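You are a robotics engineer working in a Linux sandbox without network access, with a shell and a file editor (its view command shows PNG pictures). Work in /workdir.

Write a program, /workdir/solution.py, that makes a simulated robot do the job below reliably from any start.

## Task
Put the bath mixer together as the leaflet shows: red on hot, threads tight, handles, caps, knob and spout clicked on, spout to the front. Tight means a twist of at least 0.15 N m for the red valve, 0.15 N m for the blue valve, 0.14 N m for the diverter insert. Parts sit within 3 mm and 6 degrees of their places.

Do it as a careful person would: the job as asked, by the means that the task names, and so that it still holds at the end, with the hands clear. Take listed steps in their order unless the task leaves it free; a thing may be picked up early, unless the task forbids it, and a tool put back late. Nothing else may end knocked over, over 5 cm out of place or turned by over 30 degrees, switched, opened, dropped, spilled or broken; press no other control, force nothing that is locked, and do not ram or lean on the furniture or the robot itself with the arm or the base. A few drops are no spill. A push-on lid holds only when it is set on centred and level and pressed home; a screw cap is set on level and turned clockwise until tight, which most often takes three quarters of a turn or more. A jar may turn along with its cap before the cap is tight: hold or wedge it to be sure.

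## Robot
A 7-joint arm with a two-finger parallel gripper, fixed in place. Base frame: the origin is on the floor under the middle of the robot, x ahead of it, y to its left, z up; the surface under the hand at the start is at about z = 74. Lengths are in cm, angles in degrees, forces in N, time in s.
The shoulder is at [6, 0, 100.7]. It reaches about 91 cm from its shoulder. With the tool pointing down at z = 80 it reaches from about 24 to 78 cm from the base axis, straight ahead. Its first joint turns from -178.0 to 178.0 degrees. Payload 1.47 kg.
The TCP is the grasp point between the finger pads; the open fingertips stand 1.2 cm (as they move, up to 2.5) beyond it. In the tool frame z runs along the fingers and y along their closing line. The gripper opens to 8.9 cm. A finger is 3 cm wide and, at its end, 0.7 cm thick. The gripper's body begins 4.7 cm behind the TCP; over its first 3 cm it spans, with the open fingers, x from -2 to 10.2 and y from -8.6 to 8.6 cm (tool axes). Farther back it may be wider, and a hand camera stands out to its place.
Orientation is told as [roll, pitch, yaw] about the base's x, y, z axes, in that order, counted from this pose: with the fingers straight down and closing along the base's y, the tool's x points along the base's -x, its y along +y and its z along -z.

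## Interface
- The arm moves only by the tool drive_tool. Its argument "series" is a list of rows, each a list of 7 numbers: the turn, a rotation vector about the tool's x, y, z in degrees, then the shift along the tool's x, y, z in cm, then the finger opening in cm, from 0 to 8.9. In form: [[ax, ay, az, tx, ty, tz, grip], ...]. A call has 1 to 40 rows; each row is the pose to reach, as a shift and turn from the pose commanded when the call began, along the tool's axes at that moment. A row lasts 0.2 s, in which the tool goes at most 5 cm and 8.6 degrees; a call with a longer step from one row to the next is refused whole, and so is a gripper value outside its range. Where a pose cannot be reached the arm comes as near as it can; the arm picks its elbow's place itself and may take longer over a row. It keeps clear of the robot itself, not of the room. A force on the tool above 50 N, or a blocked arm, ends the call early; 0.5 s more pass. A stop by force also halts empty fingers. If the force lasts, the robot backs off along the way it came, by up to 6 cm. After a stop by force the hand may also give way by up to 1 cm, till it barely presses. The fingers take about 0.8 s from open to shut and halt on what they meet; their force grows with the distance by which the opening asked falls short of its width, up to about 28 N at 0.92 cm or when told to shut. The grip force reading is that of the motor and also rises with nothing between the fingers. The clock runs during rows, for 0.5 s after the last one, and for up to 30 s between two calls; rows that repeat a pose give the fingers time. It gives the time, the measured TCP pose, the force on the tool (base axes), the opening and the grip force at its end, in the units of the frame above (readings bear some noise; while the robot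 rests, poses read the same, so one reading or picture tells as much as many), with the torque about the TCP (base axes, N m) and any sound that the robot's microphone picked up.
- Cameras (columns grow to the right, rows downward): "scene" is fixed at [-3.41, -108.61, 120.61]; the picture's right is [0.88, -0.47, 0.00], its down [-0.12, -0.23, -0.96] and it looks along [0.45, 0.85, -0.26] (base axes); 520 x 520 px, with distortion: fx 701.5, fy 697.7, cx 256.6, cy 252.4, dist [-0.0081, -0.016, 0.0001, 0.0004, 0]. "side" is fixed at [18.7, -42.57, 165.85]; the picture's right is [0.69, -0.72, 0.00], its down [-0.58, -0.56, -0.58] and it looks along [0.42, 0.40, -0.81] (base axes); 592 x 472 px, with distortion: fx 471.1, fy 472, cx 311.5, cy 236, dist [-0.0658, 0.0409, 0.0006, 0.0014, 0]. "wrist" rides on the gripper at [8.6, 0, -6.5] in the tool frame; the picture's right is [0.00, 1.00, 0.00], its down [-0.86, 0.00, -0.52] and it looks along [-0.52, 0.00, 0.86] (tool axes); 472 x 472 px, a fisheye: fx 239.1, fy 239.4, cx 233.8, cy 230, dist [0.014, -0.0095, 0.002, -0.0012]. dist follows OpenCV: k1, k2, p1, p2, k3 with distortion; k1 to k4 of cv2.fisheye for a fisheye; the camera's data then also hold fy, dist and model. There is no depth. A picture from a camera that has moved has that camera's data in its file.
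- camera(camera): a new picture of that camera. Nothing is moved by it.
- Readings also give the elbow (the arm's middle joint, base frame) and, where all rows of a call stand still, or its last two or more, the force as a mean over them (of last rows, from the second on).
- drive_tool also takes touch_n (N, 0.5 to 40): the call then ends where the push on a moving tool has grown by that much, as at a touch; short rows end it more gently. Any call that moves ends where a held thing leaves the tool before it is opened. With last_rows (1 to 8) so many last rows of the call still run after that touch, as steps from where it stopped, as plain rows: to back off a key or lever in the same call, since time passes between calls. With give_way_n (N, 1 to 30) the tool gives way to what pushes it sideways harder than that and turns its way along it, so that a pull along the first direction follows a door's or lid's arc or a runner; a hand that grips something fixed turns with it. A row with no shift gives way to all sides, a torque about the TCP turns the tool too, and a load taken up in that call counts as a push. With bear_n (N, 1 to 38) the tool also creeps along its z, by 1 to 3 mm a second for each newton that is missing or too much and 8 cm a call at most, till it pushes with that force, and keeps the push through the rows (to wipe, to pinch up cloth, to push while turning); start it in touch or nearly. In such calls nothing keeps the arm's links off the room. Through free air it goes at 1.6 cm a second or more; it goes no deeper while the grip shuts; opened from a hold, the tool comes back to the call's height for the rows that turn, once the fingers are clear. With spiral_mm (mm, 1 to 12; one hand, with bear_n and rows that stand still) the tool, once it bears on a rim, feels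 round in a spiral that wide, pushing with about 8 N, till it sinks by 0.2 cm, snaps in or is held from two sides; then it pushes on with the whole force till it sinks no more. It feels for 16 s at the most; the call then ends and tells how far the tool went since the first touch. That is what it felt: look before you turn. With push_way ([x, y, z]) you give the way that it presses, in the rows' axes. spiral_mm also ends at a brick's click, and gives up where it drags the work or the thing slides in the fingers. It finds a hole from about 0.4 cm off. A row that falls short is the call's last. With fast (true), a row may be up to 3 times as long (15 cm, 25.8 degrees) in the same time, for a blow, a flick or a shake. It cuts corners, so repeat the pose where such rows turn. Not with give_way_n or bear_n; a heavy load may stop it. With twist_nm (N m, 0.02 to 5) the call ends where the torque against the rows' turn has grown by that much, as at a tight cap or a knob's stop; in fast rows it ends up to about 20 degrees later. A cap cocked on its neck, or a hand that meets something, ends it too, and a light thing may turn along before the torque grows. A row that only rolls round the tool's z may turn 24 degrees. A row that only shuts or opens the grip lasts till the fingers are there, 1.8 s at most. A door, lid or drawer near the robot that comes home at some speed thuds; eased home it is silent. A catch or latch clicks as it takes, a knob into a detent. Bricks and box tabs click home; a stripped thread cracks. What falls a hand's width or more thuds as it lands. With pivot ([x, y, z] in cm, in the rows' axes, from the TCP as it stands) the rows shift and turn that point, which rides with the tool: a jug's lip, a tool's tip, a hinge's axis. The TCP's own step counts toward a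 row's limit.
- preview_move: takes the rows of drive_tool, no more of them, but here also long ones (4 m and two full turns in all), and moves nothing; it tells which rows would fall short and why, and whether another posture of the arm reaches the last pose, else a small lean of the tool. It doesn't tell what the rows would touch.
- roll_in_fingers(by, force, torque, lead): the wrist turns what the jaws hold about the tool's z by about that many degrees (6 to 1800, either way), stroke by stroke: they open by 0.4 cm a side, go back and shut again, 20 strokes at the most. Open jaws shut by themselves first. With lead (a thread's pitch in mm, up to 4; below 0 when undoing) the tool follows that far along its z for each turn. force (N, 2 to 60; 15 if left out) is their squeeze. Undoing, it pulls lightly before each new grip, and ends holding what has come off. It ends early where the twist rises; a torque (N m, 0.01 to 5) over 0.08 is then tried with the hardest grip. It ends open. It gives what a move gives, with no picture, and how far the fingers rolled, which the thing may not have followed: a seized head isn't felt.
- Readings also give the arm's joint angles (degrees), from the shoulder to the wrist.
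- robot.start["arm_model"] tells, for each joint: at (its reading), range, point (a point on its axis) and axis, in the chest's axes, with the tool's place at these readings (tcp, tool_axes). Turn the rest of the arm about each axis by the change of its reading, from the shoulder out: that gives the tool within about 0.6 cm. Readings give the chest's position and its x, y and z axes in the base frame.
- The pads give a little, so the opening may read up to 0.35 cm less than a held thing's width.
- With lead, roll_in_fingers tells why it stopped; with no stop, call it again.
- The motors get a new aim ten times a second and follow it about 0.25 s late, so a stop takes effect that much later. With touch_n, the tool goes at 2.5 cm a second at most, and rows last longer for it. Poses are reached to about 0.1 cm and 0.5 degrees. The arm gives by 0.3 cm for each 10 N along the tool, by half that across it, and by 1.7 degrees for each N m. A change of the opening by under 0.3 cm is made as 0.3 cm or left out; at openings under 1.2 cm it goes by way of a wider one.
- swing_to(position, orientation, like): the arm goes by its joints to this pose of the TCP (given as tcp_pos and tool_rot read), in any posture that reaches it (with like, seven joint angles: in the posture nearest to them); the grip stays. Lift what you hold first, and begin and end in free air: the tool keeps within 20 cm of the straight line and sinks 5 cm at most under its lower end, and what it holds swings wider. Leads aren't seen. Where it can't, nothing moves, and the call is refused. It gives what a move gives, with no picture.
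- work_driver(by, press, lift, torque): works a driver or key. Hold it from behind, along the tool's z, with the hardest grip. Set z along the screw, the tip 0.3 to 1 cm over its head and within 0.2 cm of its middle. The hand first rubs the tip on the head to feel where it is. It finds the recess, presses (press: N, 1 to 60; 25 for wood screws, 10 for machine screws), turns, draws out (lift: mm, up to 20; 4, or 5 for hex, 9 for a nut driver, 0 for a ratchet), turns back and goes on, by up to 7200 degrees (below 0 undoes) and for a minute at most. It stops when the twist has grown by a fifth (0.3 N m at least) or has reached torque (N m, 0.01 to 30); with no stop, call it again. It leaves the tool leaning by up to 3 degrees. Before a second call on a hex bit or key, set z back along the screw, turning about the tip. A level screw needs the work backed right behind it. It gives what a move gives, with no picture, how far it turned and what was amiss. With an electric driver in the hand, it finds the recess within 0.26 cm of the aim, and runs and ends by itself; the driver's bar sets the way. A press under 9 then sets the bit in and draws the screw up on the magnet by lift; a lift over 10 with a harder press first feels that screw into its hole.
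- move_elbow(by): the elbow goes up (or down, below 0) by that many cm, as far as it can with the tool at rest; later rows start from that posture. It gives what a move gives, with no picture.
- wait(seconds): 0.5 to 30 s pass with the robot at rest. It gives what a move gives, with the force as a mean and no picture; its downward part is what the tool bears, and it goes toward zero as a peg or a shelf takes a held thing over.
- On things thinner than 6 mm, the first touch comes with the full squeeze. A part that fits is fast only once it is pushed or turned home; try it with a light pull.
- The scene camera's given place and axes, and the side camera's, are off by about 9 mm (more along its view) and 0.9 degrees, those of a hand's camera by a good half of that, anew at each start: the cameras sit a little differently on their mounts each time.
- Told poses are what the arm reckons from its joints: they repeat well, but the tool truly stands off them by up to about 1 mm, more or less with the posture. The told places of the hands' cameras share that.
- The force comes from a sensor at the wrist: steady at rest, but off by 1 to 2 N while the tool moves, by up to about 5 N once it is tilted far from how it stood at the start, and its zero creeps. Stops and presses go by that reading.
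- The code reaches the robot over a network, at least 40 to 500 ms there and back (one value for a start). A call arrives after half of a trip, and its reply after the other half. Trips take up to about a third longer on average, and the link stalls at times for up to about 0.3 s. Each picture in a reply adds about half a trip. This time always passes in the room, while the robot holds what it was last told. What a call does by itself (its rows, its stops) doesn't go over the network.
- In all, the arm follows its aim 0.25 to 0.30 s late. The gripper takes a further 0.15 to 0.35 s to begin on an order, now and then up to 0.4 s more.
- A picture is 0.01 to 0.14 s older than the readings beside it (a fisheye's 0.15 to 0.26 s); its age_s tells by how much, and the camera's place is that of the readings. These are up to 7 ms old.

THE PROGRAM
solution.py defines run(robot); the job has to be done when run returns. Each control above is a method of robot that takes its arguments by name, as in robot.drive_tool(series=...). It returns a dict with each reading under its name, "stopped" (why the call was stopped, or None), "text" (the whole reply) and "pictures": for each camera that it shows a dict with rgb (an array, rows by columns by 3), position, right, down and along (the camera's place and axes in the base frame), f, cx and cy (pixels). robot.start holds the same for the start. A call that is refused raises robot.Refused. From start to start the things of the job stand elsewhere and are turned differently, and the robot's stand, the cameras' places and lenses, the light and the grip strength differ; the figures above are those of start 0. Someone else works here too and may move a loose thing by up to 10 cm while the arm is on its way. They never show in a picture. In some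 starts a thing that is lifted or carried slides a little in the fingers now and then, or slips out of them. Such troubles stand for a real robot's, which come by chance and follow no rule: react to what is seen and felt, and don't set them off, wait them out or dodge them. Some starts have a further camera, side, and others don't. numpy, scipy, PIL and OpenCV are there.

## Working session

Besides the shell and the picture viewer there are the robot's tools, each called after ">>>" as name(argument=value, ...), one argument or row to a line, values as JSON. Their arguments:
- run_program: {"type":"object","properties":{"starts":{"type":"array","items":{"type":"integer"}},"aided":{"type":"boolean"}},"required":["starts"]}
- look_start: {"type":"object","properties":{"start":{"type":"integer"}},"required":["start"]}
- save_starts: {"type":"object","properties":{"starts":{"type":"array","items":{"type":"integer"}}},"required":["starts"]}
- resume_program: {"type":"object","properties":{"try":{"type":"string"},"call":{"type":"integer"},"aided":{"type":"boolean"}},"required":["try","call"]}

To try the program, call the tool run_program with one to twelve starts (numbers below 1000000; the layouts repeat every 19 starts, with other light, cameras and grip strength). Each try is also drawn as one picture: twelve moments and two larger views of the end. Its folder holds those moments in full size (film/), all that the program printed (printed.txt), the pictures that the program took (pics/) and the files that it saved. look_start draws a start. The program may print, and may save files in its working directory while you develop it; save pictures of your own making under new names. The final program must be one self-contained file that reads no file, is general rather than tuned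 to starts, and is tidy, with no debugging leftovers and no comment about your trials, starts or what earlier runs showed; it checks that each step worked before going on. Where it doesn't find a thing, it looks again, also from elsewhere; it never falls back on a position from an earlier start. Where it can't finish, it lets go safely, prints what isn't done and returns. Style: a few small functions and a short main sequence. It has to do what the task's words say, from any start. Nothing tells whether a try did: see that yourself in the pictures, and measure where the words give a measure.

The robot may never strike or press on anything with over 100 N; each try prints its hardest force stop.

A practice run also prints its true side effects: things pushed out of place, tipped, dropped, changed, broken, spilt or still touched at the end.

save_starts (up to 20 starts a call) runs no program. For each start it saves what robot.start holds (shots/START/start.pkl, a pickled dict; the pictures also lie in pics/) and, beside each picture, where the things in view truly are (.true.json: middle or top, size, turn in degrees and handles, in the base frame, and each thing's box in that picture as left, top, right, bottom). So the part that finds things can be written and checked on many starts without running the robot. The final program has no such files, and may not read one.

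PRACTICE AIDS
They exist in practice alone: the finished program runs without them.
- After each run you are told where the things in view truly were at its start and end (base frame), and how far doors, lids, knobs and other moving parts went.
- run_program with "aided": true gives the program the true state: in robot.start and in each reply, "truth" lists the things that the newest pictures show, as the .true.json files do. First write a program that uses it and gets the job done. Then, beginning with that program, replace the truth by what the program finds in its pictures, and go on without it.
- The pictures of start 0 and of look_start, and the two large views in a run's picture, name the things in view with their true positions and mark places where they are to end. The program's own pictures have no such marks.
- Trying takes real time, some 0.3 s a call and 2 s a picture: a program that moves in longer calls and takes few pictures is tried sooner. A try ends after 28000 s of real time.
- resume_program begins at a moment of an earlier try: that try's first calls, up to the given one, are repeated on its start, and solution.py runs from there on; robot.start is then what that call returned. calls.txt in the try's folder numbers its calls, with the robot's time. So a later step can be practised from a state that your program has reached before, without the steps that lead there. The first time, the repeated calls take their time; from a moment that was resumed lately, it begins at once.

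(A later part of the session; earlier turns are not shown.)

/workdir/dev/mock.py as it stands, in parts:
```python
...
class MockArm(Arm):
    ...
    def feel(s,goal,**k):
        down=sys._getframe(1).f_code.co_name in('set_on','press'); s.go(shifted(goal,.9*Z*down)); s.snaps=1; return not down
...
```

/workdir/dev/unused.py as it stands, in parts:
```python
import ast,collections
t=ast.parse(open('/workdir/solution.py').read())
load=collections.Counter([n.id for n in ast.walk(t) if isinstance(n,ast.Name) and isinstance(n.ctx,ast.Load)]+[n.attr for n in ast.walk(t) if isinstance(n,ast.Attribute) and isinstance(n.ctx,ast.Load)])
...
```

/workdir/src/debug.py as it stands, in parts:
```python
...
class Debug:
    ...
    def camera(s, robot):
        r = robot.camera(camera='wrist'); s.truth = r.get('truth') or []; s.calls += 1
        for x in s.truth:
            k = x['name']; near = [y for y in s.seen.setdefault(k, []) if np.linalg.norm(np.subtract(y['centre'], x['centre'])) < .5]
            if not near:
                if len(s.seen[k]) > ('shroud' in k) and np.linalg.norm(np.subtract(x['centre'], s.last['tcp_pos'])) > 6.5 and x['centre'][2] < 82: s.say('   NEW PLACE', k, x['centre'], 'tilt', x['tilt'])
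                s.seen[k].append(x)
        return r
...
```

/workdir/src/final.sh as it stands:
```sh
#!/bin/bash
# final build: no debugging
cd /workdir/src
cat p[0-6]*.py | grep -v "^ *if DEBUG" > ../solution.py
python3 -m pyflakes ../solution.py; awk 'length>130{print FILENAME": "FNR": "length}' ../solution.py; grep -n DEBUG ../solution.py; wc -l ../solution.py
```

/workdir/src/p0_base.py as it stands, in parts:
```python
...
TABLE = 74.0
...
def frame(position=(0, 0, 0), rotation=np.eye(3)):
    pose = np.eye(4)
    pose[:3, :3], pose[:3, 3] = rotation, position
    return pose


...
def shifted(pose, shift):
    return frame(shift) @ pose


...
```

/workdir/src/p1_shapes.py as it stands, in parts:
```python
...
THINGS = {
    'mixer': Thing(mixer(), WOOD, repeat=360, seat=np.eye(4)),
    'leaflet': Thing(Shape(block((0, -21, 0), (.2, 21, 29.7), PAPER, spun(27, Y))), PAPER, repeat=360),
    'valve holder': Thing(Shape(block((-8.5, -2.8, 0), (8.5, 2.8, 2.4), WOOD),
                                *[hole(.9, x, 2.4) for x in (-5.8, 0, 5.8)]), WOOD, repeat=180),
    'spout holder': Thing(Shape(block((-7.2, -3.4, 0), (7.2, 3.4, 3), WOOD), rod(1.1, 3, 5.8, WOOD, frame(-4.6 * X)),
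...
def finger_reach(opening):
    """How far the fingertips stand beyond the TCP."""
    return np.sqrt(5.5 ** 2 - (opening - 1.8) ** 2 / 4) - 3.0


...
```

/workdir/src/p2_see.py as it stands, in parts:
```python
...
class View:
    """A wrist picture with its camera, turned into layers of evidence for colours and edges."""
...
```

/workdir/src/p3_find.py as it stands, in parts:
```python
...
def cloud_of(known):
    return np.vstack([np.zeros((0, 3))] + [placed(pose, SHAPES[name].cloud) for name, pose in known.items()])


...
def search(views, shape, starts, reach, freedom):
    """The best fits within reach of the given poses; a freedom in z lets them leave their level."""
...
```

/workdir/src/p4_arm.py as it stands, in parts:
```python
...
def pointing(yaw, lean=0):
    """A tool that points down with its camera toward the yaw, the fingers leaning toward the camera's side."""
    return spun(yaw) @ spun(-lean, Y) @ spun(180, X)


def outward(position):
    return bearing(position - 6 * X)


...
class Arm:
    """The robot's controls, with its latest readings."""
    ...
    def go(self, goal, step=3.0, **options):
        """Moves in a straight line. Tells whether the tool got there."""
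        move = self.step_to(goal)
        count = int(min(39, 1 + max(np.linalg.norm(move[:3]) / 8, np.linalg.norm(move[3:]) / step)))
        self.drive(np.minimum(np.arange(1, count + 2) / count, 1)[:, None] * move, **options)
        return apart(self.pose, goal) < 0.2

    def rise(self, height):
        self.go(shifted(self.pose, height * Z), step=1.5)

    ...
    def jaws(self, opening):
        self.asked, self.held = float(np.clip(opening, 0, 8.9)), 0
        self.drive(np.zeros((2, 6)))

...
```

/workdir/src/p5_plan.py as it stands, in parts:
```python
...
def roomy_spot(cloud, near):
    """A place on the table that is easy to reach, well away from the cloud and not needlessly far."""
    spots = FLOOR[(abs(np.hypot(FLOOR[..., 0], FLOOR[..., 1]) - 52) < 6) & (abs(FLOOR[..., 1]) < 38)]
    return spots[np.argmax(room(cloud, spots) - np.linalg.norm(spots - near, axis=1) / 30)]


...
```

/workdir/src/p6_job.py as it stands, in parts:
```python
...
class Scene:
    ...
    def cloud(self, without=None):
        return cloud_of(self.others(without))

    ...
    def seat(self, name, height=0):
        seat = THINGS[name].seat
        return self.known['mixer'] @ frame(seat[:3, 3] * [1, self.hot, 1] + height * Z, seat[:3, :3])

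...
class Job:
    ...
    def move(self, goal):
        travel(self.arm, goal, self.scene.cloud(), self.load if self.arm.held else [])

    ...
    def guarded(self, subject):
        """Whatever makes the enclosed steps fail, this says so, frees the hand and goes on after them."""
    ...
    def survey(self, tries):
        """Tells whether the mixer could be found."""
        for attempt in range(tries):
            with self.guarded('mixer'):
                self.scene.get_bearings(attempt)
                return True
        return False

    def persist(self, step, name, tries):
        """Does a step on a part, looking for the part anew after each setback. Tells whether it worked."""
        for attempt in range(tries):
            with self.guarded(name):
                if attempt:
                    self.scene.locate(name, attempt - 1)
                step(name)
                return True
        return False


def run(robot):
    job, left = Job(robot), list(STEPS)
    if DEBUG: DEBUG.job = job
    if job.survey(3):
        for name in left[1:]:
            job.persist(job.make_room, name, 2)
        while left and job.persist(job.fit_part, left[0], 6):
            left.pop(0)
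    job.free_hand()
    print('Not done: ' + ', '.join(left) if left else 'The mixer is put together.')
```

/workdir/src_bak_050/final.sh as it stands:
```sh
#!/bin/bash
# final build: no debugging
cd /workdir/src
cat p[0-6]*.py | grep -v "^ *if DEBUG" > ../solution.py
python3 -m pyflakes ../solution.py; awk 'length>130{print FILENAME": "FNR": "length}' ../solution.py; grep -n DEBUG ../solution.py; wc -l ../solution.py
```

View /workdir/runs/051_start9518/film.png

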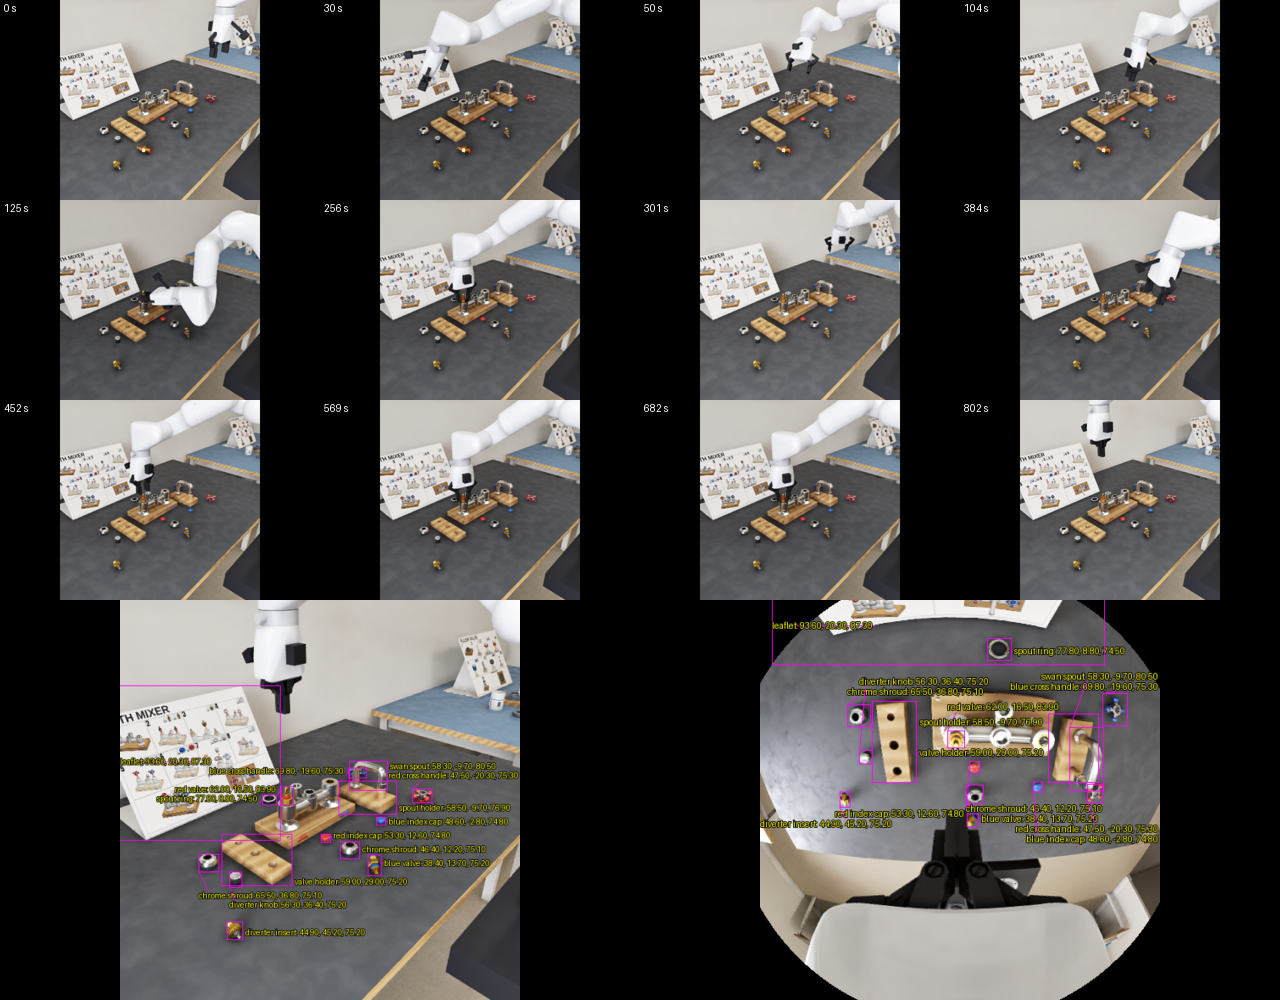

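```bash
cd /workdir; cat src/p4_arm.py | sed -n 1,260p; grep -n "finger_reach" -A6 src/p1_shapes.py src/p0_base.py | head -30; grep -n "rim" src/p1_shapes.py; ls runs/051_start9518/pics | head -30
cat > solution.py <<'E'
def run(robot):
    print({k: v for k, v in robot.start.items() if k not in ('pictures', 'arm_model', 'truth')})
E
```

```text
# ---------------------------------------------------------------- the arm

LEVEL = np.diag([-1.0, 1.0, -1.0])
GIVE = 0.075                    # of the arm along the tool, for each newton
CAMERA, SIGHT = np.array([8.6, 0, -6.5]), np.array([-.52, 0, .86])


def pointing(yaw, lean=0):
    """A tool that points down with its camera toward the yaw, the fingers leaning toward the camera's side."""
    return spun(yaw) @ spun(-lean, Y) @ spun(180, X)


def outward(position):
    return bearing(position - 6 * X)


class Setback(Exception):
    """A step did not work."""


class NoWay(Setback):
    """The hand cannot get to a place, and has not moved."""


class Arm:
    """The robot's controls, with its latest readings."""

    def __init__(self, robot):
        self.robot, self.model = robot, robot.start['arm_model']
        self.chest = frame(robot.start['chest position'], np.array(robot.start['chest axes']).T)
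        self.asked, self.held, self.snaps = 8.9, 0, 0
        self.note(robot.start)

    def note(self, reply):
        """Takes in a reply, and raises a setback if the held part is gone."""
        rotation = Rotation.from_euler('xyz', reply['tool_rot'], degrees=True).as_matrix() @ LEVEL
        self.pose, self.joints = frame(reply['tcp_pos'], rotation), np.array(reply['joint angles'])
        self.opening, self.force, self.stopped = reply['opening'], np.array(reply['ft_force']), reply['stopped'] or ''
        self.snaps += 'snap' in str(reply.get('heard'))
        if DEBUG: DEBUG.note(reply)
        if self.held and (self.opening < self.held - 0.45 or 'left the tool' in self.stopped):
            self.held = 0
            raise Setback('it slipped out of the fingers')
        return reply

    def forward(self, joints):
        """The tool's pose at these joint angles, with a point and the direction of each joint's axis."""
        pose, points, axes = self.chest, [], []
        turns = turn(np.array(self.model['axis']) * (joints - self.model['at'])[:, None])
        for point, axis, rotation in zip(np.array(self.model['point']), self.model['axis'], turns):
            points.append(placed(pose, point))
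            axes.append(pose[:3, :3] @ axis)
            pose = pose @ frame(point - rotation @ point, rotation)
        return pose @ frame(self.model['tcp'], np.array(self.model['tool_axes']).T), np.array(points), np.array(axes)

    def solve(self, goal, joints):
        """Joint angles near the given ones that reach the goal without swivelling the elbow, or None."""
        for _ in range(20):
            pose, points, axes = self.forward(joints)
            error = np.r_[(goal - pose)[:3, 3] / 30, np.radians(turn_vector(goal[:3, :3] @ pose[:3, :3].T))]
            if np.linalg.norm(error) < 2e-3 or joints[3] < 28:
                break
            slopes = np.vstack([np.cross(axes, pose[:3, 3] - points).T / 30, axes.T]) * [1, 1, 0, 1, 1, 1, 1]
            change = slopes.T @ np.linalg.solve(slopes @ slopes.T + 1e-3 * np.eye(6), error)
            joints = joints + np.clip(np.degrees(change), -20, 20)
        return joints if np.linalg.norm(error) < 0.015 and joints[3] > 34 else None

    def posture(self, goal, spare=3):
        """Joint angles that reach the goal with the elbow up, the wrist unflipped and degrees to spare, or None."""
        swivel, (low, high) = outward(placed(goal, -25 * Z)), np.array(self.model['range']).T
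        for bend in (60, -60):
            joints = self.solve(goal, np.array([swivel, 20, 0, 110, 0, bend, wrap(swivel - bearing(goal[:3, 1]) - 90)]))
            if joints is not None:
                joints[6] = wrap(joints[6])
                if np.r_[joints - low, high - joints, 123 - abs(joints[4]), joints[3] - 29].min() > spare:
                    return joints
        return None

    def swing(self, goal, joints):
        """Goes by the joints, in stages short enough to keep to the way that was checked."""
        count = int(1 + np.max(abs(joints - self.joints) / [90, 60, 90, 60, 70, 70, 200]))
        for stage, angles in enumerate(np.linspace(self.joints, joints, count + 1)[1:], 1):
            pose = goal if stage == count else self.forward(angles)[0]
            told = Rotation.from_matrix(pose[:3, :3] @ LEVEL).as_euler('xyz', degrees=True)
            try:
                self.note(self.robot.swing_to(position=pose[:3, 3].tolist(), orientation=told.tolist(),
                                              like=angles.tolist()))
            except self.robot.Refused:
                count_rows = int(min(37, 3 + abs(angles - self.joints).sum() / 8))
                way = [self.forward(between)[0] for between in np.linspace(self.joints, angles, count_rows)[1:-1]]
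                self.drive([self.step_to(between) for between in [*way, pose, pose]])
            if apart(self.pose, pose) > 1:
                raise Setback('the arm was stopped on its way')

    def step_to(self, goal):
        change = np.linalg.inv(self.pose) @ goal
        return np.r_[turn_vector(change[:3, :3]), change[:3, 3]]

    def drive(self, rows, **options):
        return self.note(self.robot.drive_tool(series=[[*map(float, row), self.asked] for row in rows], **options))

    def go(self, goal, step=3.0, **options):
        """Moves in a straight line. Tells whether the tool got there."""
        move = self.step_to(goal)
        count = int(min(39, 1 + max(np.linalg.norm(move[:3]) / 8, np.linalg.norm(move[3:]) / step)))
        self.drive(np.minimum(np.arange(1, count + 2) / count, 1)[:, None] * move, **options)
        return apart(self.pose, goal) < 0.2

    def rise(self, height):
        self.go(shifted(self.pose, height * Z), step=1.5)

    def feel(self, goal, force=4, step=0.5):
        """Moves gently until it gets there (True) or has been stopped twice at the same place (False)."""
        for _ in range(5):
            before = self.pose
            if self.go(goal, step, touch_n=force):
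                return True
            if apart(self.pose, before) < 0.12:
                break
        return False

    def bear_down(self, force, slant, rocks):
        """Presses on what the tool touches, a share aside, until it has clicked home or been rocked at full force."""
        start, rocked = self.pose, 0
        for _ in range(30):
            if self.snaps:
                force, rocks = min(force, 16), 0
            missing = force - np.linalg.norm(self.force)
            rocked += missing < 1.5
            if rocked > rocks or apart(self.pose, start) > 0.9:
                break
            depth, share = np.clip(missing * GIVE, -0.1, 0.3), slant + 0.1 * (rocked > 0) * heading(60 * rocked)
            astray = self.force * (X + Y) + (self.force[2] + depth / GIVE) * share
            shift = 0.03 * astray - depth * (Z + 0.25 * heading(outward(self.pose[:3, 3])))
            self.drive(np.outer([.33, .66, 1, 1, 1], np.r_[0, 0, 0, shift @ self.pose[:3, :3]]))

    def jaws(self, opening):
        self.asked, self.held = float(np.clip(opening, 0, 8.9)), 0
        self.drive(np.zeros((2, 6)))

    def view(self):
        return View(self.robot.camera(camera='wrist')['pictures']['wrist'], self.pose, self.opening)
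src/p1_shapes.py:225:def finger_reach(opening):
src/p1_shapes.py-226-    """How far the fingertips stand beyond the TCP."""
src/p1_shapes.py-227-    return np.sqrt(5.5 ** 2 - (opening - 1.8) ** 2 / 4) - 3.0
src/p1_shapes.py-228-
src/p1_shapes.py-229-
src/p1_shapes.py-230-@cache
src/p1_shapes.py-231-def hand_boxes(opening):
--
src/p1_shapes.py:233:    tip, side = finger_reach(opening), opening / 2
src/p1_shapes.py-234-    finger = [((-1.5, side, tip - 1.3), (1.5, side + .7, tip)), ((-1.5, side, tip - 5), (1.5, side + 1.4, tip - 1.3)),
src/p1_shapes.py-235-              ((-1.5, side - 1, tip - 6.5), (1.5, side + 2.8, tip - 4.5)),
src/p1_shapes.py-236-              ((-1.5, 0, tip - 10), (1.5, side + 4.9, tip - 6.2))]
src/p1_shapes.py-237-    fingers = [np.sort(np.multiply(box, (1, mirror, 1)), 0) for box in finger for mirror in (1, -1)]
src/p1_shapes.py-238-    body = [((-2.4, -5.1, -7), (2.4, 5.1, -4.7)), ((-3.8, -5.1, -14.5), (3.8, 5.1, -7)),
src/p1_shapes.py-239-            ((-5.9, -3, -12.5), (0, 3, -8)), ((3.8, -2, -14), (11.2, 2, -5)),
158:    rim: float = 0              # the opening at which the fingertips meet its top
193:                                seat=frame((0, y, 8.8)), entry=4, rim=2.1),
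216:                  seat=frame(7.8 * Z), entry=.95, rim=3),
000_scene.json
000_scene.png
000_side.json
000_side.png
000_wrist.json
000_wrist.png
006_wrist.json
006_wrist.png
009_wrist.json
009_wrist.png
013_wrist.json
013_wrist.png
016_wrist.json
016_wrist.png
020_wrist.json
020_wrist.png
023_wrist.json
023_wrist.png
027_wrist.json
027_wrist.png
030_wrist.json
030_wrist.png
034_wrist.json
034_wrist.png
039_wrist.json
039_wrist.png
043_wrist.json
043_wrist.png
047_wrist.json
047_wrist.png
```

>>> resume_program(
  try="051_start9518",
  call=89,
)

```text
start 9518: the program ran to its end; ended at 278 s after 0 calls; force stops 0; side effects: none; picture: runs/052_start9518/film.png
truly, at the start (base frame, cm): chrome shroud middle [46.4, 12.2, 75.1], turned -149.0 degrees; chrome shroud middle [65.5, 36.8, 75.1], turned -113.0 degrees; spout ring middle [77.8, 8.8, 74.5], turned 147.0 degrees; red valve middle [44.4, 33.3, 75.2], turned -127.0 degrees; blue valve middle [38.4, 13.7, 75.2], turned -16.0 degrees; red cross handle middle [47.5, -20.3, 75.3], turned -116.0 degrees; blue cross handle middle [69.8, -19.6, 75.3], turned 9.0 degrees; red index cap middle [53.3, 12.6, 74.8], turned -101.0 degrees; blue index cap middle [48.6, -2.8, 74.8], turned -121.0 degrees; diverter insert middle [44.9, 45.2, 75.2], turned -11.0 degrees; diverter knob middle [56.3, 36.4, 75.2], turned 123.0 degrees; swan spout middle [58.3, -9.7, 80.5], turned -88.0 degrees; spout holder middle [58.5, -9.7, 76.9], turned -88.0 degrees
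truly, at the end (base frame, cm): chrome shroud middle [46.4, 12.2, 75.1], turned -149.0 degrees; chrome shroud middle [65.5, 36.8, 75.1], turned -113.0 degrees; spout ring middle [77.8, 8.8, 74.5], turned 147.0 degrees; red valve middle [62.0, 16.5, 83.9], turned 162.0 degrees; blue valve middle [38.4, 13.7, 75.2], turned -16.0 degrees; red cross handle middle [47.5, -20.3, 75.3], turned -116.0 degrees; blue cross handle middle [69.8, -19.6, 75.3], turned 9.0 degrees; red index cap middle [53.3, 12.6, 74.8], turned -101.0 degrees; blue index cap middle [48.6, -2.8, 74.8], turned -121.0 degrees; diverter insert middle [44.9, 45.2, 75.2], turned -11.0 degrees; diverter knob middle [56.3, 36.4, 75.2], turned 123.0 degrees; swan spout middle [58.3, -9.7, 80.5], turned -88.0 degrees; valve holder middle [59.0, 29.0, 75.2], turned -90.0 degrees; leaflet middle [93.6, 20.3, 87.3], turned -90.0 degrees; spout holder middle [58.5, -9.7, 76.9], turned -88.0 degrees
{'stopped': None, 'text': "time: 277.5\ntcp_pos: [62.1, 16.64, 98.12]\ntool_rot: [0.1, 0.0, -179.9]\nft_force: [-0.3, -0.4, 0.0]\ntorque: [0.06, -0.02, 0.0]\nopening: 0.0\ngripper_force: 23.2\njoint angles: [16.1, 22.2, 0.6, 85.5, -0.3, 72.3, 16.6]\nelbow: [21.3, 4.5, 125.8]\njoints allow a turn about the tool's z of: [170.0, -200.0]\nchest position: [-0.0, 0.0, 100.67]\nchest axes: [[1.0, 0.0, 0.0], [0.0, 1.0, 0.0], [0.0, 0.0, 1.0]]", 'time': 277.5, 'tcp_pos': [62.1, 16.64, 98.12], 'tool_rot': [0.1, 0.0, -179.9], 'ft_force': [-0.3, -0.4, 0.0], 'torque': [0.06, -0.02, 0.0], 'opening': 0.0, 'gripper_force': 23.2, 'joint angles': [16.1, 22.2, 0.6, 85.5, -0.3, 72.3, 16.6], 'elbow': [21.3, 4.5, 125.8], "joints allow a turn about the tool's z of": [170.0, -200.0], 'chest position': [-0.0, 0.0, 100.67], 'chest axes': [[1.0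, 0.0, 0.0], [0.0, 1.0, 0.0], [0.0, 0.0, 1.0]]}
```

```bash
cd /workdir; cp solution_v050.py.bak solution.py; sed -n 76,93p runs/050_start9507/calls.txt;  sed -n 76,93p runs/051_start9516/calls.txt
```

```text
76 205.3 s roll_in_fingers
77 251.4 s roll_in_fingers
78 252.5 s drive_tool
79 254.2 s drive_tool
80 255.9 s drive_tool
81 257.1 s drive_tool
82 259.4 s swing_to
83 260.5 s drive_tool
84 262.6 s drive_tool
85 263.8 s drive_tool
86 265.4 s drive_tool
87 268.6 s drive_tool
88 271.2 s swing_to
89 271.4 s camera
90 272.6 s drive_tool
91 274.9 s drive_tool
92 275.1 s camera
93 277.5 s drive_tool
76 257.6 s roll_in_fingers
77 259.4 s drive_tool
78 261.3 s drive_tool
79 263.2 s drive_tool
80 264.5 s drive_tool
81 266.3 s swing_to
82 267.6 s drive_tool
83 269.8 s drive_tool
84 271.1 s drive_tool
85 272.9 s drive_tool
86 276.6 s drive_tool
87 279.0 s swing_to
88 279.3 s camera
89 280.7 s drive_tool
90 283.3 s drive_tool
91 283.6 s camera
92 285.6 s drive_tool
93 287.2 s drive_tool
```

```bash
cd /workdir; export OMP_NUM_THREADS=1 OPENBLAS_NUM_THREADS=1; python3 - <<'E'
import solution as s, numpy as np
for n in ['red valve','insert','red shroud','red handle','red cap','ring','knob','spout']:
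    t=s.THINGS[n]; print(n, t.joint, 'start',t.start,'seat',t.seat[2,3], 'top', t.shape.cloud[:,2].max(), 'tcp', s.TABLE+t.seat[2,3]+t.shape.cloud[:,2].max()+s.finger_reach(t.rim))
E
grep -h -B3 -A2 "top " runs/04[0-8]*/printed.txt | grep -A1 -B0 "top " | grep "top" | awk '{for(i=1;i<=NF;i++) if($i=="top") print $(i+1)}' | sort -n | uniq -c | head -60
python3 - <<'E'
import glob,re,collections
d=collections.defaultdict(list)
for f in sorted(glob.glob('/workdir/runs/0[34]*/printed.txt')):
    cur=None
    for l in open(f):
        m=re.search(r'===== (.*)',l)
        if m: cur=m[1].strip()
        m=re.search(r'\btop (-?[\d.]+)',l)
        if m and cur and ('valve' in cur or 'insert' in cur): d[cur].append(float(m[1]))
for k,v in d.items(): print(k,len(v),sorted(v)[:5],sorted(v)[len(v)//2],sorted(v)[-8:])
E
cat runs/051_start9518/pics/006_wrist.json
```

```text
red valve thread start 0.8 seat 7.0 top 5.800000000000001 tcp 89.22586398650022
insert thread start 0.4 seat 7.55 top 4.1 tcp 88.07586398650021
red shroud loose start 0 seat 8.8 top 2.2000000000000006 tcp 87.4979541649599
red handle click start 0.12 seat 11.2 top 2.6000000000000005 tcp 90.22586398650022
red cap click start 0.1 seat 13.35 top 1.5980896586999997 tcp 91.37395364520022
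ring loose start 0 seat 7.8 top 1.0 tcp 85.26717477313466
knob click start 0.12 seat 10.4 top 2.3790170791999996 tcp 89.20488106570022
spout click start 0.1 seat 7.0 top 10.549999999999999 tcp 93.97586398650022
{"position": [37.98, -18.15, 105.64], "right": [-0.7277, -0.6859, -0.0035], "down": [-0.6734, 0.7135, 0.1935], "along": [-0.1302, 0.1432, -0.9811], "f": 239.1, "cx": 233.8, "cy": 230.0, "fy": 239.4, "dist": [0.014, -0.0095, 0.002, -0.0012], "model": "fisheye", "age_s": 0.186}
```

```bash
cd /workdir; grep -h "top" runs/04*/printed.txt runs/03*/printed.txt | grep -v stop | head -5; grep -c "" runs/04*/printed.txt | sort -t: -k2 -n | tail -3
python3 - <<'E'
src=open('/workdir/solution_v050.py.bak').read()
src=src[:src.index('def run(robot):')]+'''
def run(robot):
    robot.start.setdefault('arm_model', None)
    arm = Arm(robot)
    arm.asked = 0.0
    def show(t): print(t, arm.pose[:3,3].round(2), arm.force, arm.opening, arm.stopped[:80])
    for x, y in ((62.1, 16.64), (62.0, 16.5)):
        arm.go(frame((x, y, 91.73)) @ pointing(0)); show('over')
        for _ in range(3):
            arm.go(frame((x, y, 88.33)) @ pointing(0), 0.5, touch_n=4); show('touch')
        arm.rise(5.5); show('up')
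'''
open('/workdir/solution.py','w').write(src)
E
```

```text
runs/042_start229/printed.txt:10
runs/043_start232/printed.txt:10
runs/043_start235/printed.txt:12
```

>>> resume_program(
  try="051_start9518",
  call=89,
)

```text
start 9518: the program ran to its end; ended at 292 s after 10 calls; force stops 0; side effects: none; picture: runs/053_start9518/film.png
truly, at the start (base frame, cm): chrome shroud middle [46.4, 12.2, 75.1], turned -149.0 degrees; chrome shroud middle [65.5, 36.8, 75.1], turned -113.0 degrees; spout ring middle [77.8, 8.8, 74.5], turned 147.0 degrees; red valve middle [44.4, 33.3, 75.2], turned -127.0 degrees; blue valve middle [38.4, 13.7, 75.2], turned -16.0 degrees; red cross handle middle [47.5, -20.3, 75.3], turned -116.0 degrees; blue cross handle middle [69.8, -19.6, 75.3], turned 9.0 degrees; red index cap middle [53.3, 12.6, 74.8], turned -101.0 degrees; blue index cap middle [48.6, -2.8, 74.8], turned -121.0 degrees; diverter insert middle [44.9, 45.2, 75.2], turned -11.0 degrees; diverter knob middle [56.3, 36.4, 75.2], turned 123.0 degrees; swan spout middle [58.3, -9.7, 80.5], turned -88.0 degrees; spout holder middle [58.5, -9.7, 76.9], turned -88.0 degrees
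truly, at the end (base frame, cm): chrome shroud middle [46.4, 12.2, 75.1], turned -149.0 degrees; chrome shroud middle [65.5, 36.8, 75.1], turned -113.0 degrees; spout ring middle [77.8, 8.8, 74.5], turned 147.0 degrees; red valve middle [62.0, 16.5, 83.9], turned 162.0 degrees; blue valve middle [38.4, 13.7, 75.2], turned -16.0 degrees; red cross handle middle [47.5, -20.3, 75.3], turned -116.0 degrees; blue cross handle middle [69.8, -19.6, 75.3], turned 9.0 degrees; red index cap middle [53.3, 12.6, 74.8], turned -101.0 degrees; blue index cap middle [48.6, -2.8, 74.8], turned -121.0 degrees; diverter insert middle [44.9, 45.2, 75.2], turned -11.0 degrees; diverter knob middle [56.3, 36.4, 75.2], turned 123.0 degrees; swan spout middle [58.3, -9.7, 80.5], turned -88.0 degrees; valve holder middle [59.0, 29.0, 75.2], turned -90.0 degrees; spout holder middle [58.5, -9.7, 76.9], turned -88.0 degrees; leaflet middle [93.6, 20.3, 87.3], turned -90.0 degrees
over [62.11 16.64 91.68] [-0.4 -0.3  0.2] 0.0 
touch [62.09 16.59 89.57] [-0.8 -0.3  1. ] 0.0 stopped in row 7: the force on the tool changed by as much as was asked; the com
touch [62.11 16.6  89.57] [-0.4 -0.6  0.8] 0.0 stopped in row 2: the force on the tool changed by as much as was asked; the com
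touch [62.13 16.63 89.57] [-0.5 -0.4  0.7] 0.0 stopped in row 2: the force on the tool changed by as much as was asked; the com
up [62.14 16.67 95.11] [-0.2 -0.2  0. ] 0.0 
over [61.94 16.44 91.72] [-0.3 -0.3 -0.1] 0.0 
touch [62.01 16.5  89.57] [-0.7 -0.4  0.8] 0.0 stopped in row 6: the force on the tool changed by as much as was asked; the com
touch [62.02 16.5  89.57] [-0.6 -0.3  1. ] 0.0 stopped in row 2: the force on the tool changed by as much as was asked; the com
touch [62.04 16.51 89.57] [-0.5 -0.4  0.6] 0.0 stopped in row 2: the force on the tool changed by as much as was asked; the com
up [61.97 16.51 95.07] [-0.3 -0.3  0.1] 0.0
```

```bash
cd /workdir; cp solution_v050.py.bak solution.py
```

```text
(no output)
```

```bash
cd /workdir; ls runs/043_start235 | head; python3 - <<'E'
import glob,re,collections
d=collections.defaultdict(list)
for f in sorted(glob.glob('/workdir/runs/0*/*.txt')+glob.glob('/workdir/runs/0*/*.log')):
    if int(f.split('/')[3][:3])<20: continue
    cur=None
    for l in open(f,errors='ignore'):
        m=re.search(r'===== (.*)',l)
        if m: cur=m[1].strip().replace('red ','').replace('blue ','')
        m=re.search(r'\btop (-?[\d.]+)',l)
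        if m and cur: d[cur,'top'].append(float(m[1]))
        m=re.search(r'\bpress \[.*\] (-?[\d.]+) (\d+)',l)
        if m and cur: d[cur,'press', min(1,int(m[2]))].append(float(m[1]))
for k,v in sorted(d.items(),key=str): print(k,len(v),sorted(v)[:4],sorted(v)[len(v)//2],sorted(v)[-7:])
E
```

```text
calls.txt
film
film.png
log.txt
pics
printed.txt
solution.py
trace.txt
v000.pkl
v001.pkl
('cap', 'press', 1) 64 [-0.09, -0.08, -0.08, -0.06] -0.0 [0.1, 0.11, 0.12, 0.13, 0.14, 0.15, 0.19]
('cap', 'top') 96 [-0.08, -0.07, -0.05, -0.04] 0.1 [0.15, 0.15, 0.15, 0.17, 0.17, 0.19, 0.19]
('cycle 3', 'press', 1) 1 [-0.04] -0.04 [-0.04]
('cycle 3', 'top') 1 [0.01] 0.01 [0.01]
('cycle 4', 'press', 1) 3 [-0.09, -0.08, 0.03] -0.08 [-0.09, -0.08, 0.03]
('cycle 4', 'top') 3 [-0.01, 0.04, 0.06] 0.04 [-0.01, 0.04, 0.06]
('handle', 'press', 1) 68 [-0.06, -0.06, -0.04, -0.04] 0.03 [0.07, 0.08, 0.08, 0.08, 0.1, 0.1, 0.12]
('handle', 'top') 109 [-0.85, 0.06, 0.07, 0.07] 0.14 [0.2, 0.2, 0.21, 0.21, 0.21, 0.22, 0.23]
('insert', 'press', 0) 37 [-0.13, -0.13, -0.11, -0.08] -0.03 [0.0, 0.0, 0.01, 0.01, 0.01, 0.03, 0.05]
('insert', 'top') 48 [-0.13, -0.13, -0.11, -0.09] -0.04 [0.0, 0.0, 0.01, 0.01, 0.01, 0.03, 0.05]
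('knob', 'press', 1) 32 [-0.06, -0.03, -0.01, -0.01] 0.03 [0.05, 0.05, 0.06, 0.07, 0.08, 0.09, 0.09]
('knob', 'top') 63 [0.05, 0.06, 0.08, 0.09] 0.15 [0.19, 0.19, 0.2, 0.2, 0.2, 0.21, 0.22]
('ring', 'press', 0) 32 [-0.09, -0.08, -0.08, -0.07] -0.03 [-0.01, 0.0, 0.0, 0.01, 0.01, 0.01, 0.02]
('ring', 'top') 43 [-0.09, -0.08, -0.07, -0.07] -0.03 [0.0, 0.0, 0.01, 0.01, 0.01, 0.03, 0.04]
('shroud', 'press', 0) 70 [-0.07, -0.07, -0.06, -0.06] 0.01 [0.06, 0.06, 0.07, 0.08, 0.08, 0.09, 0.1]
('shroud', 'top') 92 [-0.06, -0.06, -0.05, -0.05] 0.02 [0.07, 0.07, 0.09, 0.09, 0.09, 0.1, 0.12]
('spout', 'press', 1) 31 [-0.52, -0.5, -0.5, -0.45] -0.05 [-0.02, -0.02, -0.02, -0.02, -0.02, 0.0, 0.0]
('spout', 'top') 46 [-0.85, -0.84, -0.77, -0.77] 0.0 [0.05, 0.05, 0.05, 0.06, 0.06, 0.08, 0.09]
('valve', 'press', 0) 74 [-0.08, -0.07, -0.06, -0.05] 0.01 [0.06, 0.07, 0.07, 0.07, 0.08, 0.09, 0.1]
('valve', 'top') 96 [-0.08, -0.07, -0.06, -0.05] 0.01 [0.06, 0.07, 0.07, 0.07, 0.08, 0.09, 0.1]
```

```bash
cd /workdir; python3 - <<'E'
src=open('/workdir/solution_v050.py.bak').read()
src=src[:src.index('def run(robot):')]+'''
def run(robot):
    robot.start.setdefault('arm_model', None)
    arm = Arm(robot)
    arm.asked = 0.0
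    def show(t): print(t, arm.pose[:3,3].round(2), arm.force, arm.opening)
    for x, y in ((73, 22), (52, 22)):
        arm.go(frame((x, y, 98)) @ pointing(0))
        arm.go(frame((x, y, 79)) @ pointing(0))
        arm.feel(frame((x, y, 75.5)) @ pointing(0)); show('table, expected 76.43')
        arm.go(frame((x, y, 98)) @ pointing(0))
'''
open('/workdir/solution.py','w').write(src)
E
grep -n "def roomy_spot" -A14 src/p5_plan.py; grep -n "^TABLE" src/*.py; grep -n "def awkwardness" -A14 src/p5_plan.py; grep -n "def travel" -A28 src/p5_plan.py
```

```text
129:def roomy_spot(cloud, near):
130-    """A place on the table that is easy to reach, well away from the cloud and not needlessly far."""
131-    spots = FLOOR[(abs(np.hypot(FLOOR[..., 0], FLOOR[..., 1]) - 52) < 6) & (abs(FLOOR[..., 1]) < 38)]
132-    return spots[np.argmax(room(cloud, spots) - np.linalg.norm(spots - near, axis=1) / 30)]
133-
134-
135-def slides(body, cloud):
136-    """(cost, shift) for the ways in which a body can slide freely; the more room it has then, the lower the cost."""
137-    tree, shifts = cKDTree(cloud[cloud[:, 2] > body[:, 2].min() + .3]), []
138-    for steps in (np.outer(range(10), heading(angle)) for angle in range(0, 360, 15)):
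139-        gaps = tree.query(body + steps[:, None])[0].min(1)
140-        shifts += list(steps[np.cumprod(gaps > min(gaps[0], .5) - .25) > 0][3::2])
141-    ends = body.mean(0) + np.reshape(shifts, (-1, 3))
142-    return zip(np.maximum(abs(np.hypot(ends[:, 0], ends[:, 1]) - 55) - 18, 0) - room(cloud, ends), shifts)
143-
src/p0_base.py:23:TABLE = 74.0
28:def awkwardness(arm, tool, opening, cloud):
29-    """How poor a pose of the hand is for want of room, there and on the way in; infinite if it is impossible."""
30-    gap = 1
31-    for rise in (0, 2, 5):
32-        gap = min(gap, clearance(backed(tool, rise), hand_boxes(opening), cloud))
33-        if gap < 0.15:
34-            return np.inf
35-    joints, above = arm.posture(tool, 8), arm.posture(backed(tool, 5), 7)
36-    if joints is None or above is None or abs(joints - above).max() > 60:
37-        return np.inf
38-    if not wrist_is_clear(arm.forward(joints)[1][4], cloud):
39-        return np.inf
40-    folded, straight = max(0, 45 - joints[3]), max(0, 15 - min(abs(joints[5]), abs(above[5])))
41-    return 5 * (1 - gap) ** 2 + (joints[6] / 200) ** 2 + (folded + straight) / 5
42-
200:def travel(arm, goal, cloud, load=()):
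201-    """Takes the hand and the boxes of its load to the goal, by the lowest way that clears the cloud and small parts."""
202-    boxes, joints = np.array([*hand_boxes(arm.opening), *load]), arm.posture(goal)
203-    if joints is None:
204-        raise NoWay('a place is out of reach')
205-
206-    def clear(angles):
207-        tool, points, _ = arm.forward(angles)
208-        lowest = placed(tool, boxes[:, CORNERS, [0, 1, 2]])[..., 2].min()
209-        return lowest > TABLE + 3.2 and clearance(tool, boxes, cloud) > 1.8 and wrist_is_clear(points[4], cloud)
210-
211-    ends = [[lift for lift in lifts(arm, *end) if clear(lift[1])] for end in ((arm.pose, arm.joints), (goal, joints))]
212-    ways = sorted(itertools.product(*ends), key=lambda way: way[0][0][2, 3] ** 9 + way[1][0][2, 3] ** 9)
213-    for (start, first), (end, last) in ways:
214-        if all(map(clear, np.linspace(first, last, int(3 + abs(last - first).max() / 4)))):
215-            if apart(start, arm.pose) > 0.5:
216-                arm.go(start)
217-            arm.swing(end, last)
218-            if apart(end, goal) > 0.5:
219-                arm.go(goal)
220-            return
221-    raise NoWay('there is no clear way')
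```

>>> resume_program(
  try="051_start9518",
  call=89,
)

```text
start 9518: the program ran to its end; ended at 298 s after 10 calls; force stops 0; side effects: none; picture: runs/054_start9518/film.png
truly, at the start (base frame, cm): chrome shroud middle [46.4, 12.2, 75.1], turned -149.0 degrees; chrome shroud middle [65.5, 36.8, 75.1], turned -113.0 degrees; spout ring middle [77.8, 8.8, 74.5], turned 147.0 degrees; red valve middle [44.4, 33.3, 75.2], turned -127.0 degrees; blue valve middle [38.4, 13.7, 75.2], turned -16.0 degrees; red cross handle middle [47.5, -20.3, 75.3], turned -116.0 degrees; blue cross handle middle [69.8, -19.6, 75.3], turned 9.0 degrees; red index cap middle [53.3, 12.6, 74.8], turned -101.0 degrees; blue index cap middle [48.6, -2.8, 74.8], turned -121.0 degrees; diverter insert middle [44.9, 45.2, 75.2], turned -11.0 degrees; diverter knob middle [56.3, 36.4, 75.2], turned 123.0 degrees; swan spout middle [58.3, -9.7, 80.5], turned -88.0 degrees; spout holder middle [58.5, -9.7, 76.9], turned -88.0 degrees
truly, at the end (base frame, cm): chrome shroud middle [46.4, 12.2, 75.1], turned -149.0 degrees; chrome shroud middle [65.5, 36.8, 75.1], turned -113.0 degrees; spout ring middle [77.8, 8.8, 74.5], turned 147.0 degrees; red valve middle [62.0, 16.5, 83.9], turned 162.0 degrees; blue valve middle [38.4, 13.7, 75.2], turned -16.0 degrees; red cross handle middle [47.5, -20.3, 75.3], turned -116.0 degrees; blue cross handle middle [69.8, -19.6, 75.3], turned 9.0 degrees; red index cap middle [53.3, 12.6, 74.8], turned -101.0 degrees; blue index cap middle [48.6, -2.8, 74.8], turned -121.0 degrees; diverter insert middle [44.9, 45.2, 75.2], turned -11.0 degrees; diverter knob middle [56.3, 36.4, 75.2], turned 123.0 degrees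; swan spout middle [58.3, -9.7, 80.5], turned -88.0 degrees; valve holder middle [59.0, 29.0, 75.2], turned -90.0 degrees; spout holder middle [58.5, -9.7, 76.9], turned -88.0 degrees; leaflet middle [93.6, 20.3, 87.3], turned -90.0 degrees
table, expected 76.43 [73.05 21.96 76.84] [-0.6 -0.4  0.9] 0.0
table, expected 76.43 [52.02 22.05 76.74] [-0.3 -0.2  0. ] 0.0
```

```bash
cd /workdir; cp solution_v050.py.bak solution.py
```

```text
(no output)
```

```bash
cd /workdir; export OMP_NUM_THREADS=1 OPENBLAS_NUM_THREADS=1; python3 - <<'E'
def sub(path, *pairs):
    s=open(path).read()
    for a,b in pairs:
        assert s.count(a)==1,(a,s.count(a))
        s=s.replace(a,b)
    open(path,'w').write(s)
sub('src/p4_arm.py',
 ("self.asked, self.held, self.snaps = 8.9, 0, 0\n", "self.asked, self.held, self.snaps, self.bias = 8.9, 0, 0, np.zeros(3)\n"),
 ("frame(reply['tcp_pos'], rotation), np.array", "frame(reply['tcp_pos'] - self.bias, rotation), np.array"),
 ("    def forward(self, joints):\n", '''    def correct(self, bias):
        """From now on, takes the told places of the tool to be off by this much."""
        self.bias, self.chest, self.pose = bias, shifted(self.chest, -bias), shifted(self.pose, -bias)

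    def forward(self, joints):
'''),
 ("position=pose[:3, 3].tolist(), orientation", "position=(pose[:3, 3] + self.bias).tolist(), orientation"),
 ("        return View(self.robot.camera(camera='wrist')['pictures']['wrist'], self.pose, self.opening)",
  "        picture = self.robot.camera(camera='wrist')['pictures']['wrist']\n        return View(picture, shifted(self.pose, self.bias), self.opening)"))
sub('src/p6_job.py',
 ("    def persist(self, step, name, tries):\n", '''    def gauge(self):
        """Touches the bare table, and corrects the arm's heights if they are clearly off."""
        arm, spot = self.arm, roomy_spot(self.scene.cloud(), self.scene.known['mixer'][:3, 3])
        tool = frame((*spot[:2], TABLE + finger_reach(0))) @ pointing(outward(spot))
        with self.guarded('table'):
            arm.jaws(0)
            self.move(shifted(tool, 4 * Z))
            arm.feel(shifted(tool, -0.9 * Z))
            error = arm.pose[2, 3] - tool[2, 3]
            if 0.15 < abs(error) < 0.6:
                arm.correct(error * Z)
            arm.rise(5)

    def persist(self, step, name, tries):
'''),
 ("    if job.survey(3):\n", "    if job.survey(3):\n        job.gauge()\n"))
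E
src/final.sh 2>/dev/null; awk 'length>120' solution.py; diff solution_v050.py.bak solution.py; grep -n "def shifted" -A4 solution.py; grep -n "def frame" -A6 solution.py; grep -n "\.tool\b" solution.py; grep -n "^FLOOR" solution.py; python3 -c "
import solution as s, numpy as np
print(s.frame([1,2,3]-np.zeros(3))[:3,3], s.shifted(np.eye(4), -0.3*s.Z)[:3,3], s.roomy_spot(s.cloud_of({'mixer':s.frame((62,9,74))}), np.array([62,9,74.])))"
```

```text
1547 ../solution.py
786c786
<         self.asked, self.held, self.snaps = 8.9, 0, 0
---
>         self.asked, self.held, self.snaps, self.bias = 8.9, 0, 0, np.zeros(3)
792c792
<         self.pose, self.joints = frame(reply['tcp_pos'], rotation), np.array(reply['joint angles'])
---
>         self.pose, self.joints = frame(reply['tcp_pos'] - self.bias, rotation), np.array(reply['joint angles'])
799a800,803
>     def correct(self, bias):
>         """From now on, takes the told places of the tool to be off by this much."""
>         self.bias, self.chest, self.pose = bias, shifted(self.chest, -bias), shifted(self.pose, -bias)
> 
840c844
<                 self.note(self.robot.swing_to(position=pose[:3, 3].tolist(), orientation=told.tolist(),
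---
>                 self.note(self.robot.swing_to(position=(pose[:3, 3] + self.bias).tolist(), orientation=told.tolist(),
896c900,901
<         return View(self.robot.camera(camera='wrist')['pictures']['wrist'], self.pose, self.opening)
---
>         picture = self.robot.camera(camera='wrist')['pictures']['wrist']
>         return View(picture, shifted(self.pose, self.bias), self.opening)
1508a1514,1526
>     def gauge(self):
>         """Touches the bare table, and corrects the arm's heights if they are clearly off."""
>         arm, spot = self.arm, roomy_spot(self.scene.cloud(), self.scene.known['mixer'][:3, 3])
>         tool = frame((*spot[:2], TABLE + finger_reach(0))) @ pointing(outward(spot))
>         with self.guarded('table'):
>             arm.jaws(0)
>             self.move(shifted(tool, 4 * Z))
>             arm.feel(shifted(tool, -0.9 * Z))
>             error = arm.pose[2, 3] - tool[2, 3]
>             if 0.15 < abs(error) < 0.6:
>                 arm.correct(error * Z)
>             arm.rise(5)
> 
1522a1541
>         job.gauge()
63:def shifted(pose, shift):
64-    return frame(shift) @ pose
65-
66-
67-def placed(pose, points):
53:def frame(position=(0, 0, 0), rotation=np.eye(3)):
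54-    pose = np.eye(4)
55-    pose[:3, :3], pose[:3, 3] = rotation, position
56-    return pose
57-
58-
59-def spun(angle, axis=Z):
358:        self.picture, self.tool, self.opening = picture, tool, opening
388:        self.depth = self.clear = self.depth_of(hand_boxes(self.opening)[:9], self.tool) * (self.grid[..., 2] > 0.54)
525:FLOOR = SPACE[:, :, 0] - .5 * Z
[1. 2. 3.] [ 0.   0.  -0.3] [40.  26.5 74. ]
```

>>> run_program(
  starts=[9518,9519,9520],
)

```text
start 9518: the program ran to its end; ended at 1362 s after 588 calls; force stops 0; side effects: none; picture: runs/055_start9518/film.png
truly, at the start (base frame, cm): chrome shroud middle [46.4, 12.2, 75.1], turned -149.0 degrees; chrome shroud middle [65.5, 36.8, 75.1], turned -113.0 degrees; spout ring middle [77.8, 8.8, 74.5], turned 147.0 degrees; red valve middle [44.4, 33.3, 75.2], turned -127.0 degrees; blue valve middle [38.4, 13.7, 75.2], turned -16.0 degrees; red cross handle middle [47.5, -20.3, 75.3], turned -116.0 degrees; blue cross handle middle [69.8, -19.6, 75.3], turned 9.0 degrees; red index cap middle [53.3, 12.6, 74.8], turned -101.0 degrees; blue index cap middle [48.6, -2.8, 74.8], turned -121.0 degrees; diverter insert middle [44.9, 45.2, 75.2], turned -11.0 degrees; diverter knob middle [56.3, 36.4, 75.2], turned 123.0 degrees; swan spout middle [58.3, -9.7, 80.5], turned -88.0 degrees; spout holder middle [58.5, -9.7, 76.9], turned -88.0 degrees
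truly, at the end (base frame, cm): chrome shroud middle [62.0, 16.5, 83.9], turned -134.0 degrees; chrome shroud middle [61.9, 1.5, 83.9], turned -115.0 degrees; spout ring middle [62.0, 8.9, 82.3], turned -56.0 degrees; red valve middle [62.0, 16.5, 83.9], turned 154.0 degrees; blue valve middle [62.0, 1.5, 83.9], turned -178.0 degrees; red cross handle middle [62.0, 16.5, 86.5], turned -89.0 degrees; blue cross handle middle [62.0, 1.5, 86.5], turned 1.0 degrees; red index cap middle [62.0, 16.5, 88.1], turned 95.0 degrees; blue index cap middle [62.0, 1.5, 88.1], turned -121.0 degrees; diverter insert middle [66.6, 9.0, 83.6], turned -179.0 degrees; diverter knob middle [66.6, 9.0, 85.6], turned 139.0 degrees; swan spout middle [58.0, 9.1, 86.5], turned -91.0 degrees; spout holder middle [58.4, -9.7, 76.9], turned -88.0 degrees; valve holder middle [59.0, 29.0, 75.2], turned -90.0 degrees; leaflet middle [93.6, 20.3, 87.3], turned -90.0 degrees
spout: it is not home
spout: it slipped out of the fingers
The mixer is put together.

start 9519: the program ran to its end; ended at 975 s after 441 calls; force stops 0; side effects: none; picture: runs/055_start9519/film.png
truly, at the start (base frame, cm): chrome shroud middle [73.5, 36.2, 75.1], turned 170.0 degrees; chrome shroud middle [65.9, 29.5, 75.1], turned -47.0 degrees; spout ring middle [41.0, 30.5, 74.5], turned -169.0 degrees; red valve middle [48.6, 27.7, 75.2], turned 149.0 degrees; blue valve middle [46.9, -7.7, 75.2], turned -137.0 degrees; red cross handle middle [47.5, -33.0, 75.3], turned 48.0 degrees; blue cross handle middle [64.7, -34.5, 75.3], turned -135.0 degrees; red index cap middle [53.6, -4.8, 74.8], turned -36.0 degrees; blue index cap middle [54.7, -20.6, 74.8], turned -38.0 degrees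; diverter insert middle [64.5, -14.6, 75.2], turned 154.0 degrees; diverter knob middle [45.6, 37.8, 75.2], turned 153.0 degrees; swan spout middle [66.1, -23.4, 80.5], turned -103.0 degrees; valve holder middle [59.0, 19.0, 75.2], turned -90.0 degrees
truly, at the end (base frame, cm): chrome shroud middle [62.0, -8.5, 83.9], turned 141.0 degrees; chrome shroud middle [62.0, 6.5, 83.9], turned -46.0 degrees; spout ring middle [62.0, -1.0, 82.3], turned -123.0 degrees; red valve middle [62.0, 6.5, 83.9], turned 165.0 degrees; blue valve middle [62.0, -8.5, 83.9], turned -150.0 degrees; red cross handle middle [62.0, 6.5, 86.5], turned 90.0 degrees; blue cross handle middle [62.0, -8.5, 86.5], turned -180.0 degrees; red index cap middle [62.0, 6.5, 88.1], turned 174.0 degrees; blue index cap middle [62.0, -8.5, 88.1], turned -68.0 degrees; diverter insert middle [66.6, -1.0, 83.6], turned 144.0 degrees; diverter knob middle [66.6, -1.0, 85.6], turned 152.0 degrees; swan spout middle [58.0, -1.0, 86.5], turned -90.0 degrees; valve holder middle [59.0, 19.0, 75.2], turned -90.0 degrees; leaflet middle [88.5, 5.2, 87.3], turned -84.0 degrees; spout holder middle [66.2, -23.5, 76.9], turned -103.0 degrees
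The mixer is put together.

start 9520: the program ran to its end; ended at 1218 s after 505 calls; force stops 0; side effects: none; picture: runs/055_start9520/film.png
truly, at the start (base frame, cm): chrome shroud middle [45.1, 18.3, 75.1], turned -48.0 degrees; chrome shroud middle [62.6, 31.8, 75.1], turned 178.0 degrees; spout ring middle [76.8, 17.7, 74.5], turned -141.0 degrees; red valve middle [77.7, 5.0, 75.2], turned -90.0 degrees; blue valve middle [77.3, -7.9, 75.2], turned 168.0 degrees; red cross handle middle [42.2, -36.6, 75.3], turned -82.0 degrees; blue cross handle middle [55.2, -42.7, 75.3], turned -84.0 degrees; red index cap middle [45.0, -13.6, 74.8], turned 173.0 degrees; blue index cap middle [51.4, -26.3, 74.8], turned -102.0 degrees; diverter insert middle [64.7, 5.4, 75.2], turned -19.0 degrees; diverter knob middle [51.4, -5.8, 75.2], turned -9.0 degrees; swan spout middle [64.6, -30.4, 80.5], turned -83.0 degrees; valve holder middle [53.1, 5.9, 75.2], turned -68.0 degrees
truly, at the end (base frame, cm): chrome shroud middle [62.0, -18.4, 83.9], turned -60.0 degrees; chrome shroud middle [62.0, -3.4, 83.9], turned 177.0 degrees; spout ring middle [62.0, -11.0, 82.3], turned 72.0 degrees; red valve middle [62.0, -3.5, 83.9], turned 79.0 degrees; blue valve middle [62.0, -18.5, 83.9], turned -143.0 degrees; red cross handle middle [62.0, -3.5, 86.5], turned -91.0 degrees; blue cross handle middle [62.0, -18.5, 86.5], turned -90.0 degrees; red index cap middle [62.0, -3.5, 88.1], turned 174.0 degrees; blue index cap middle [62.0, -18.5, 88.1], turned -101.0 degrees; diverter insert middle [66.6, -11.0, 83.6], turned -72.0 degrees; diverter knob middle [66.6, -11.0, 85.6], turned -70.0 degrees; swan spout middle [58.0, -11.0, 86.5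], turned -90.0 degrees; valve holder middle [53.1, 5.9, 75.2], turned -68.0 degrees; spout holder middle [64.7, -30.3, 76.9], turned -83.0 degrees; leaflet middle [94.0, -4.0, 87.3], turned -94.0 degrees
spout: it is not home
The mixer is put together.
```

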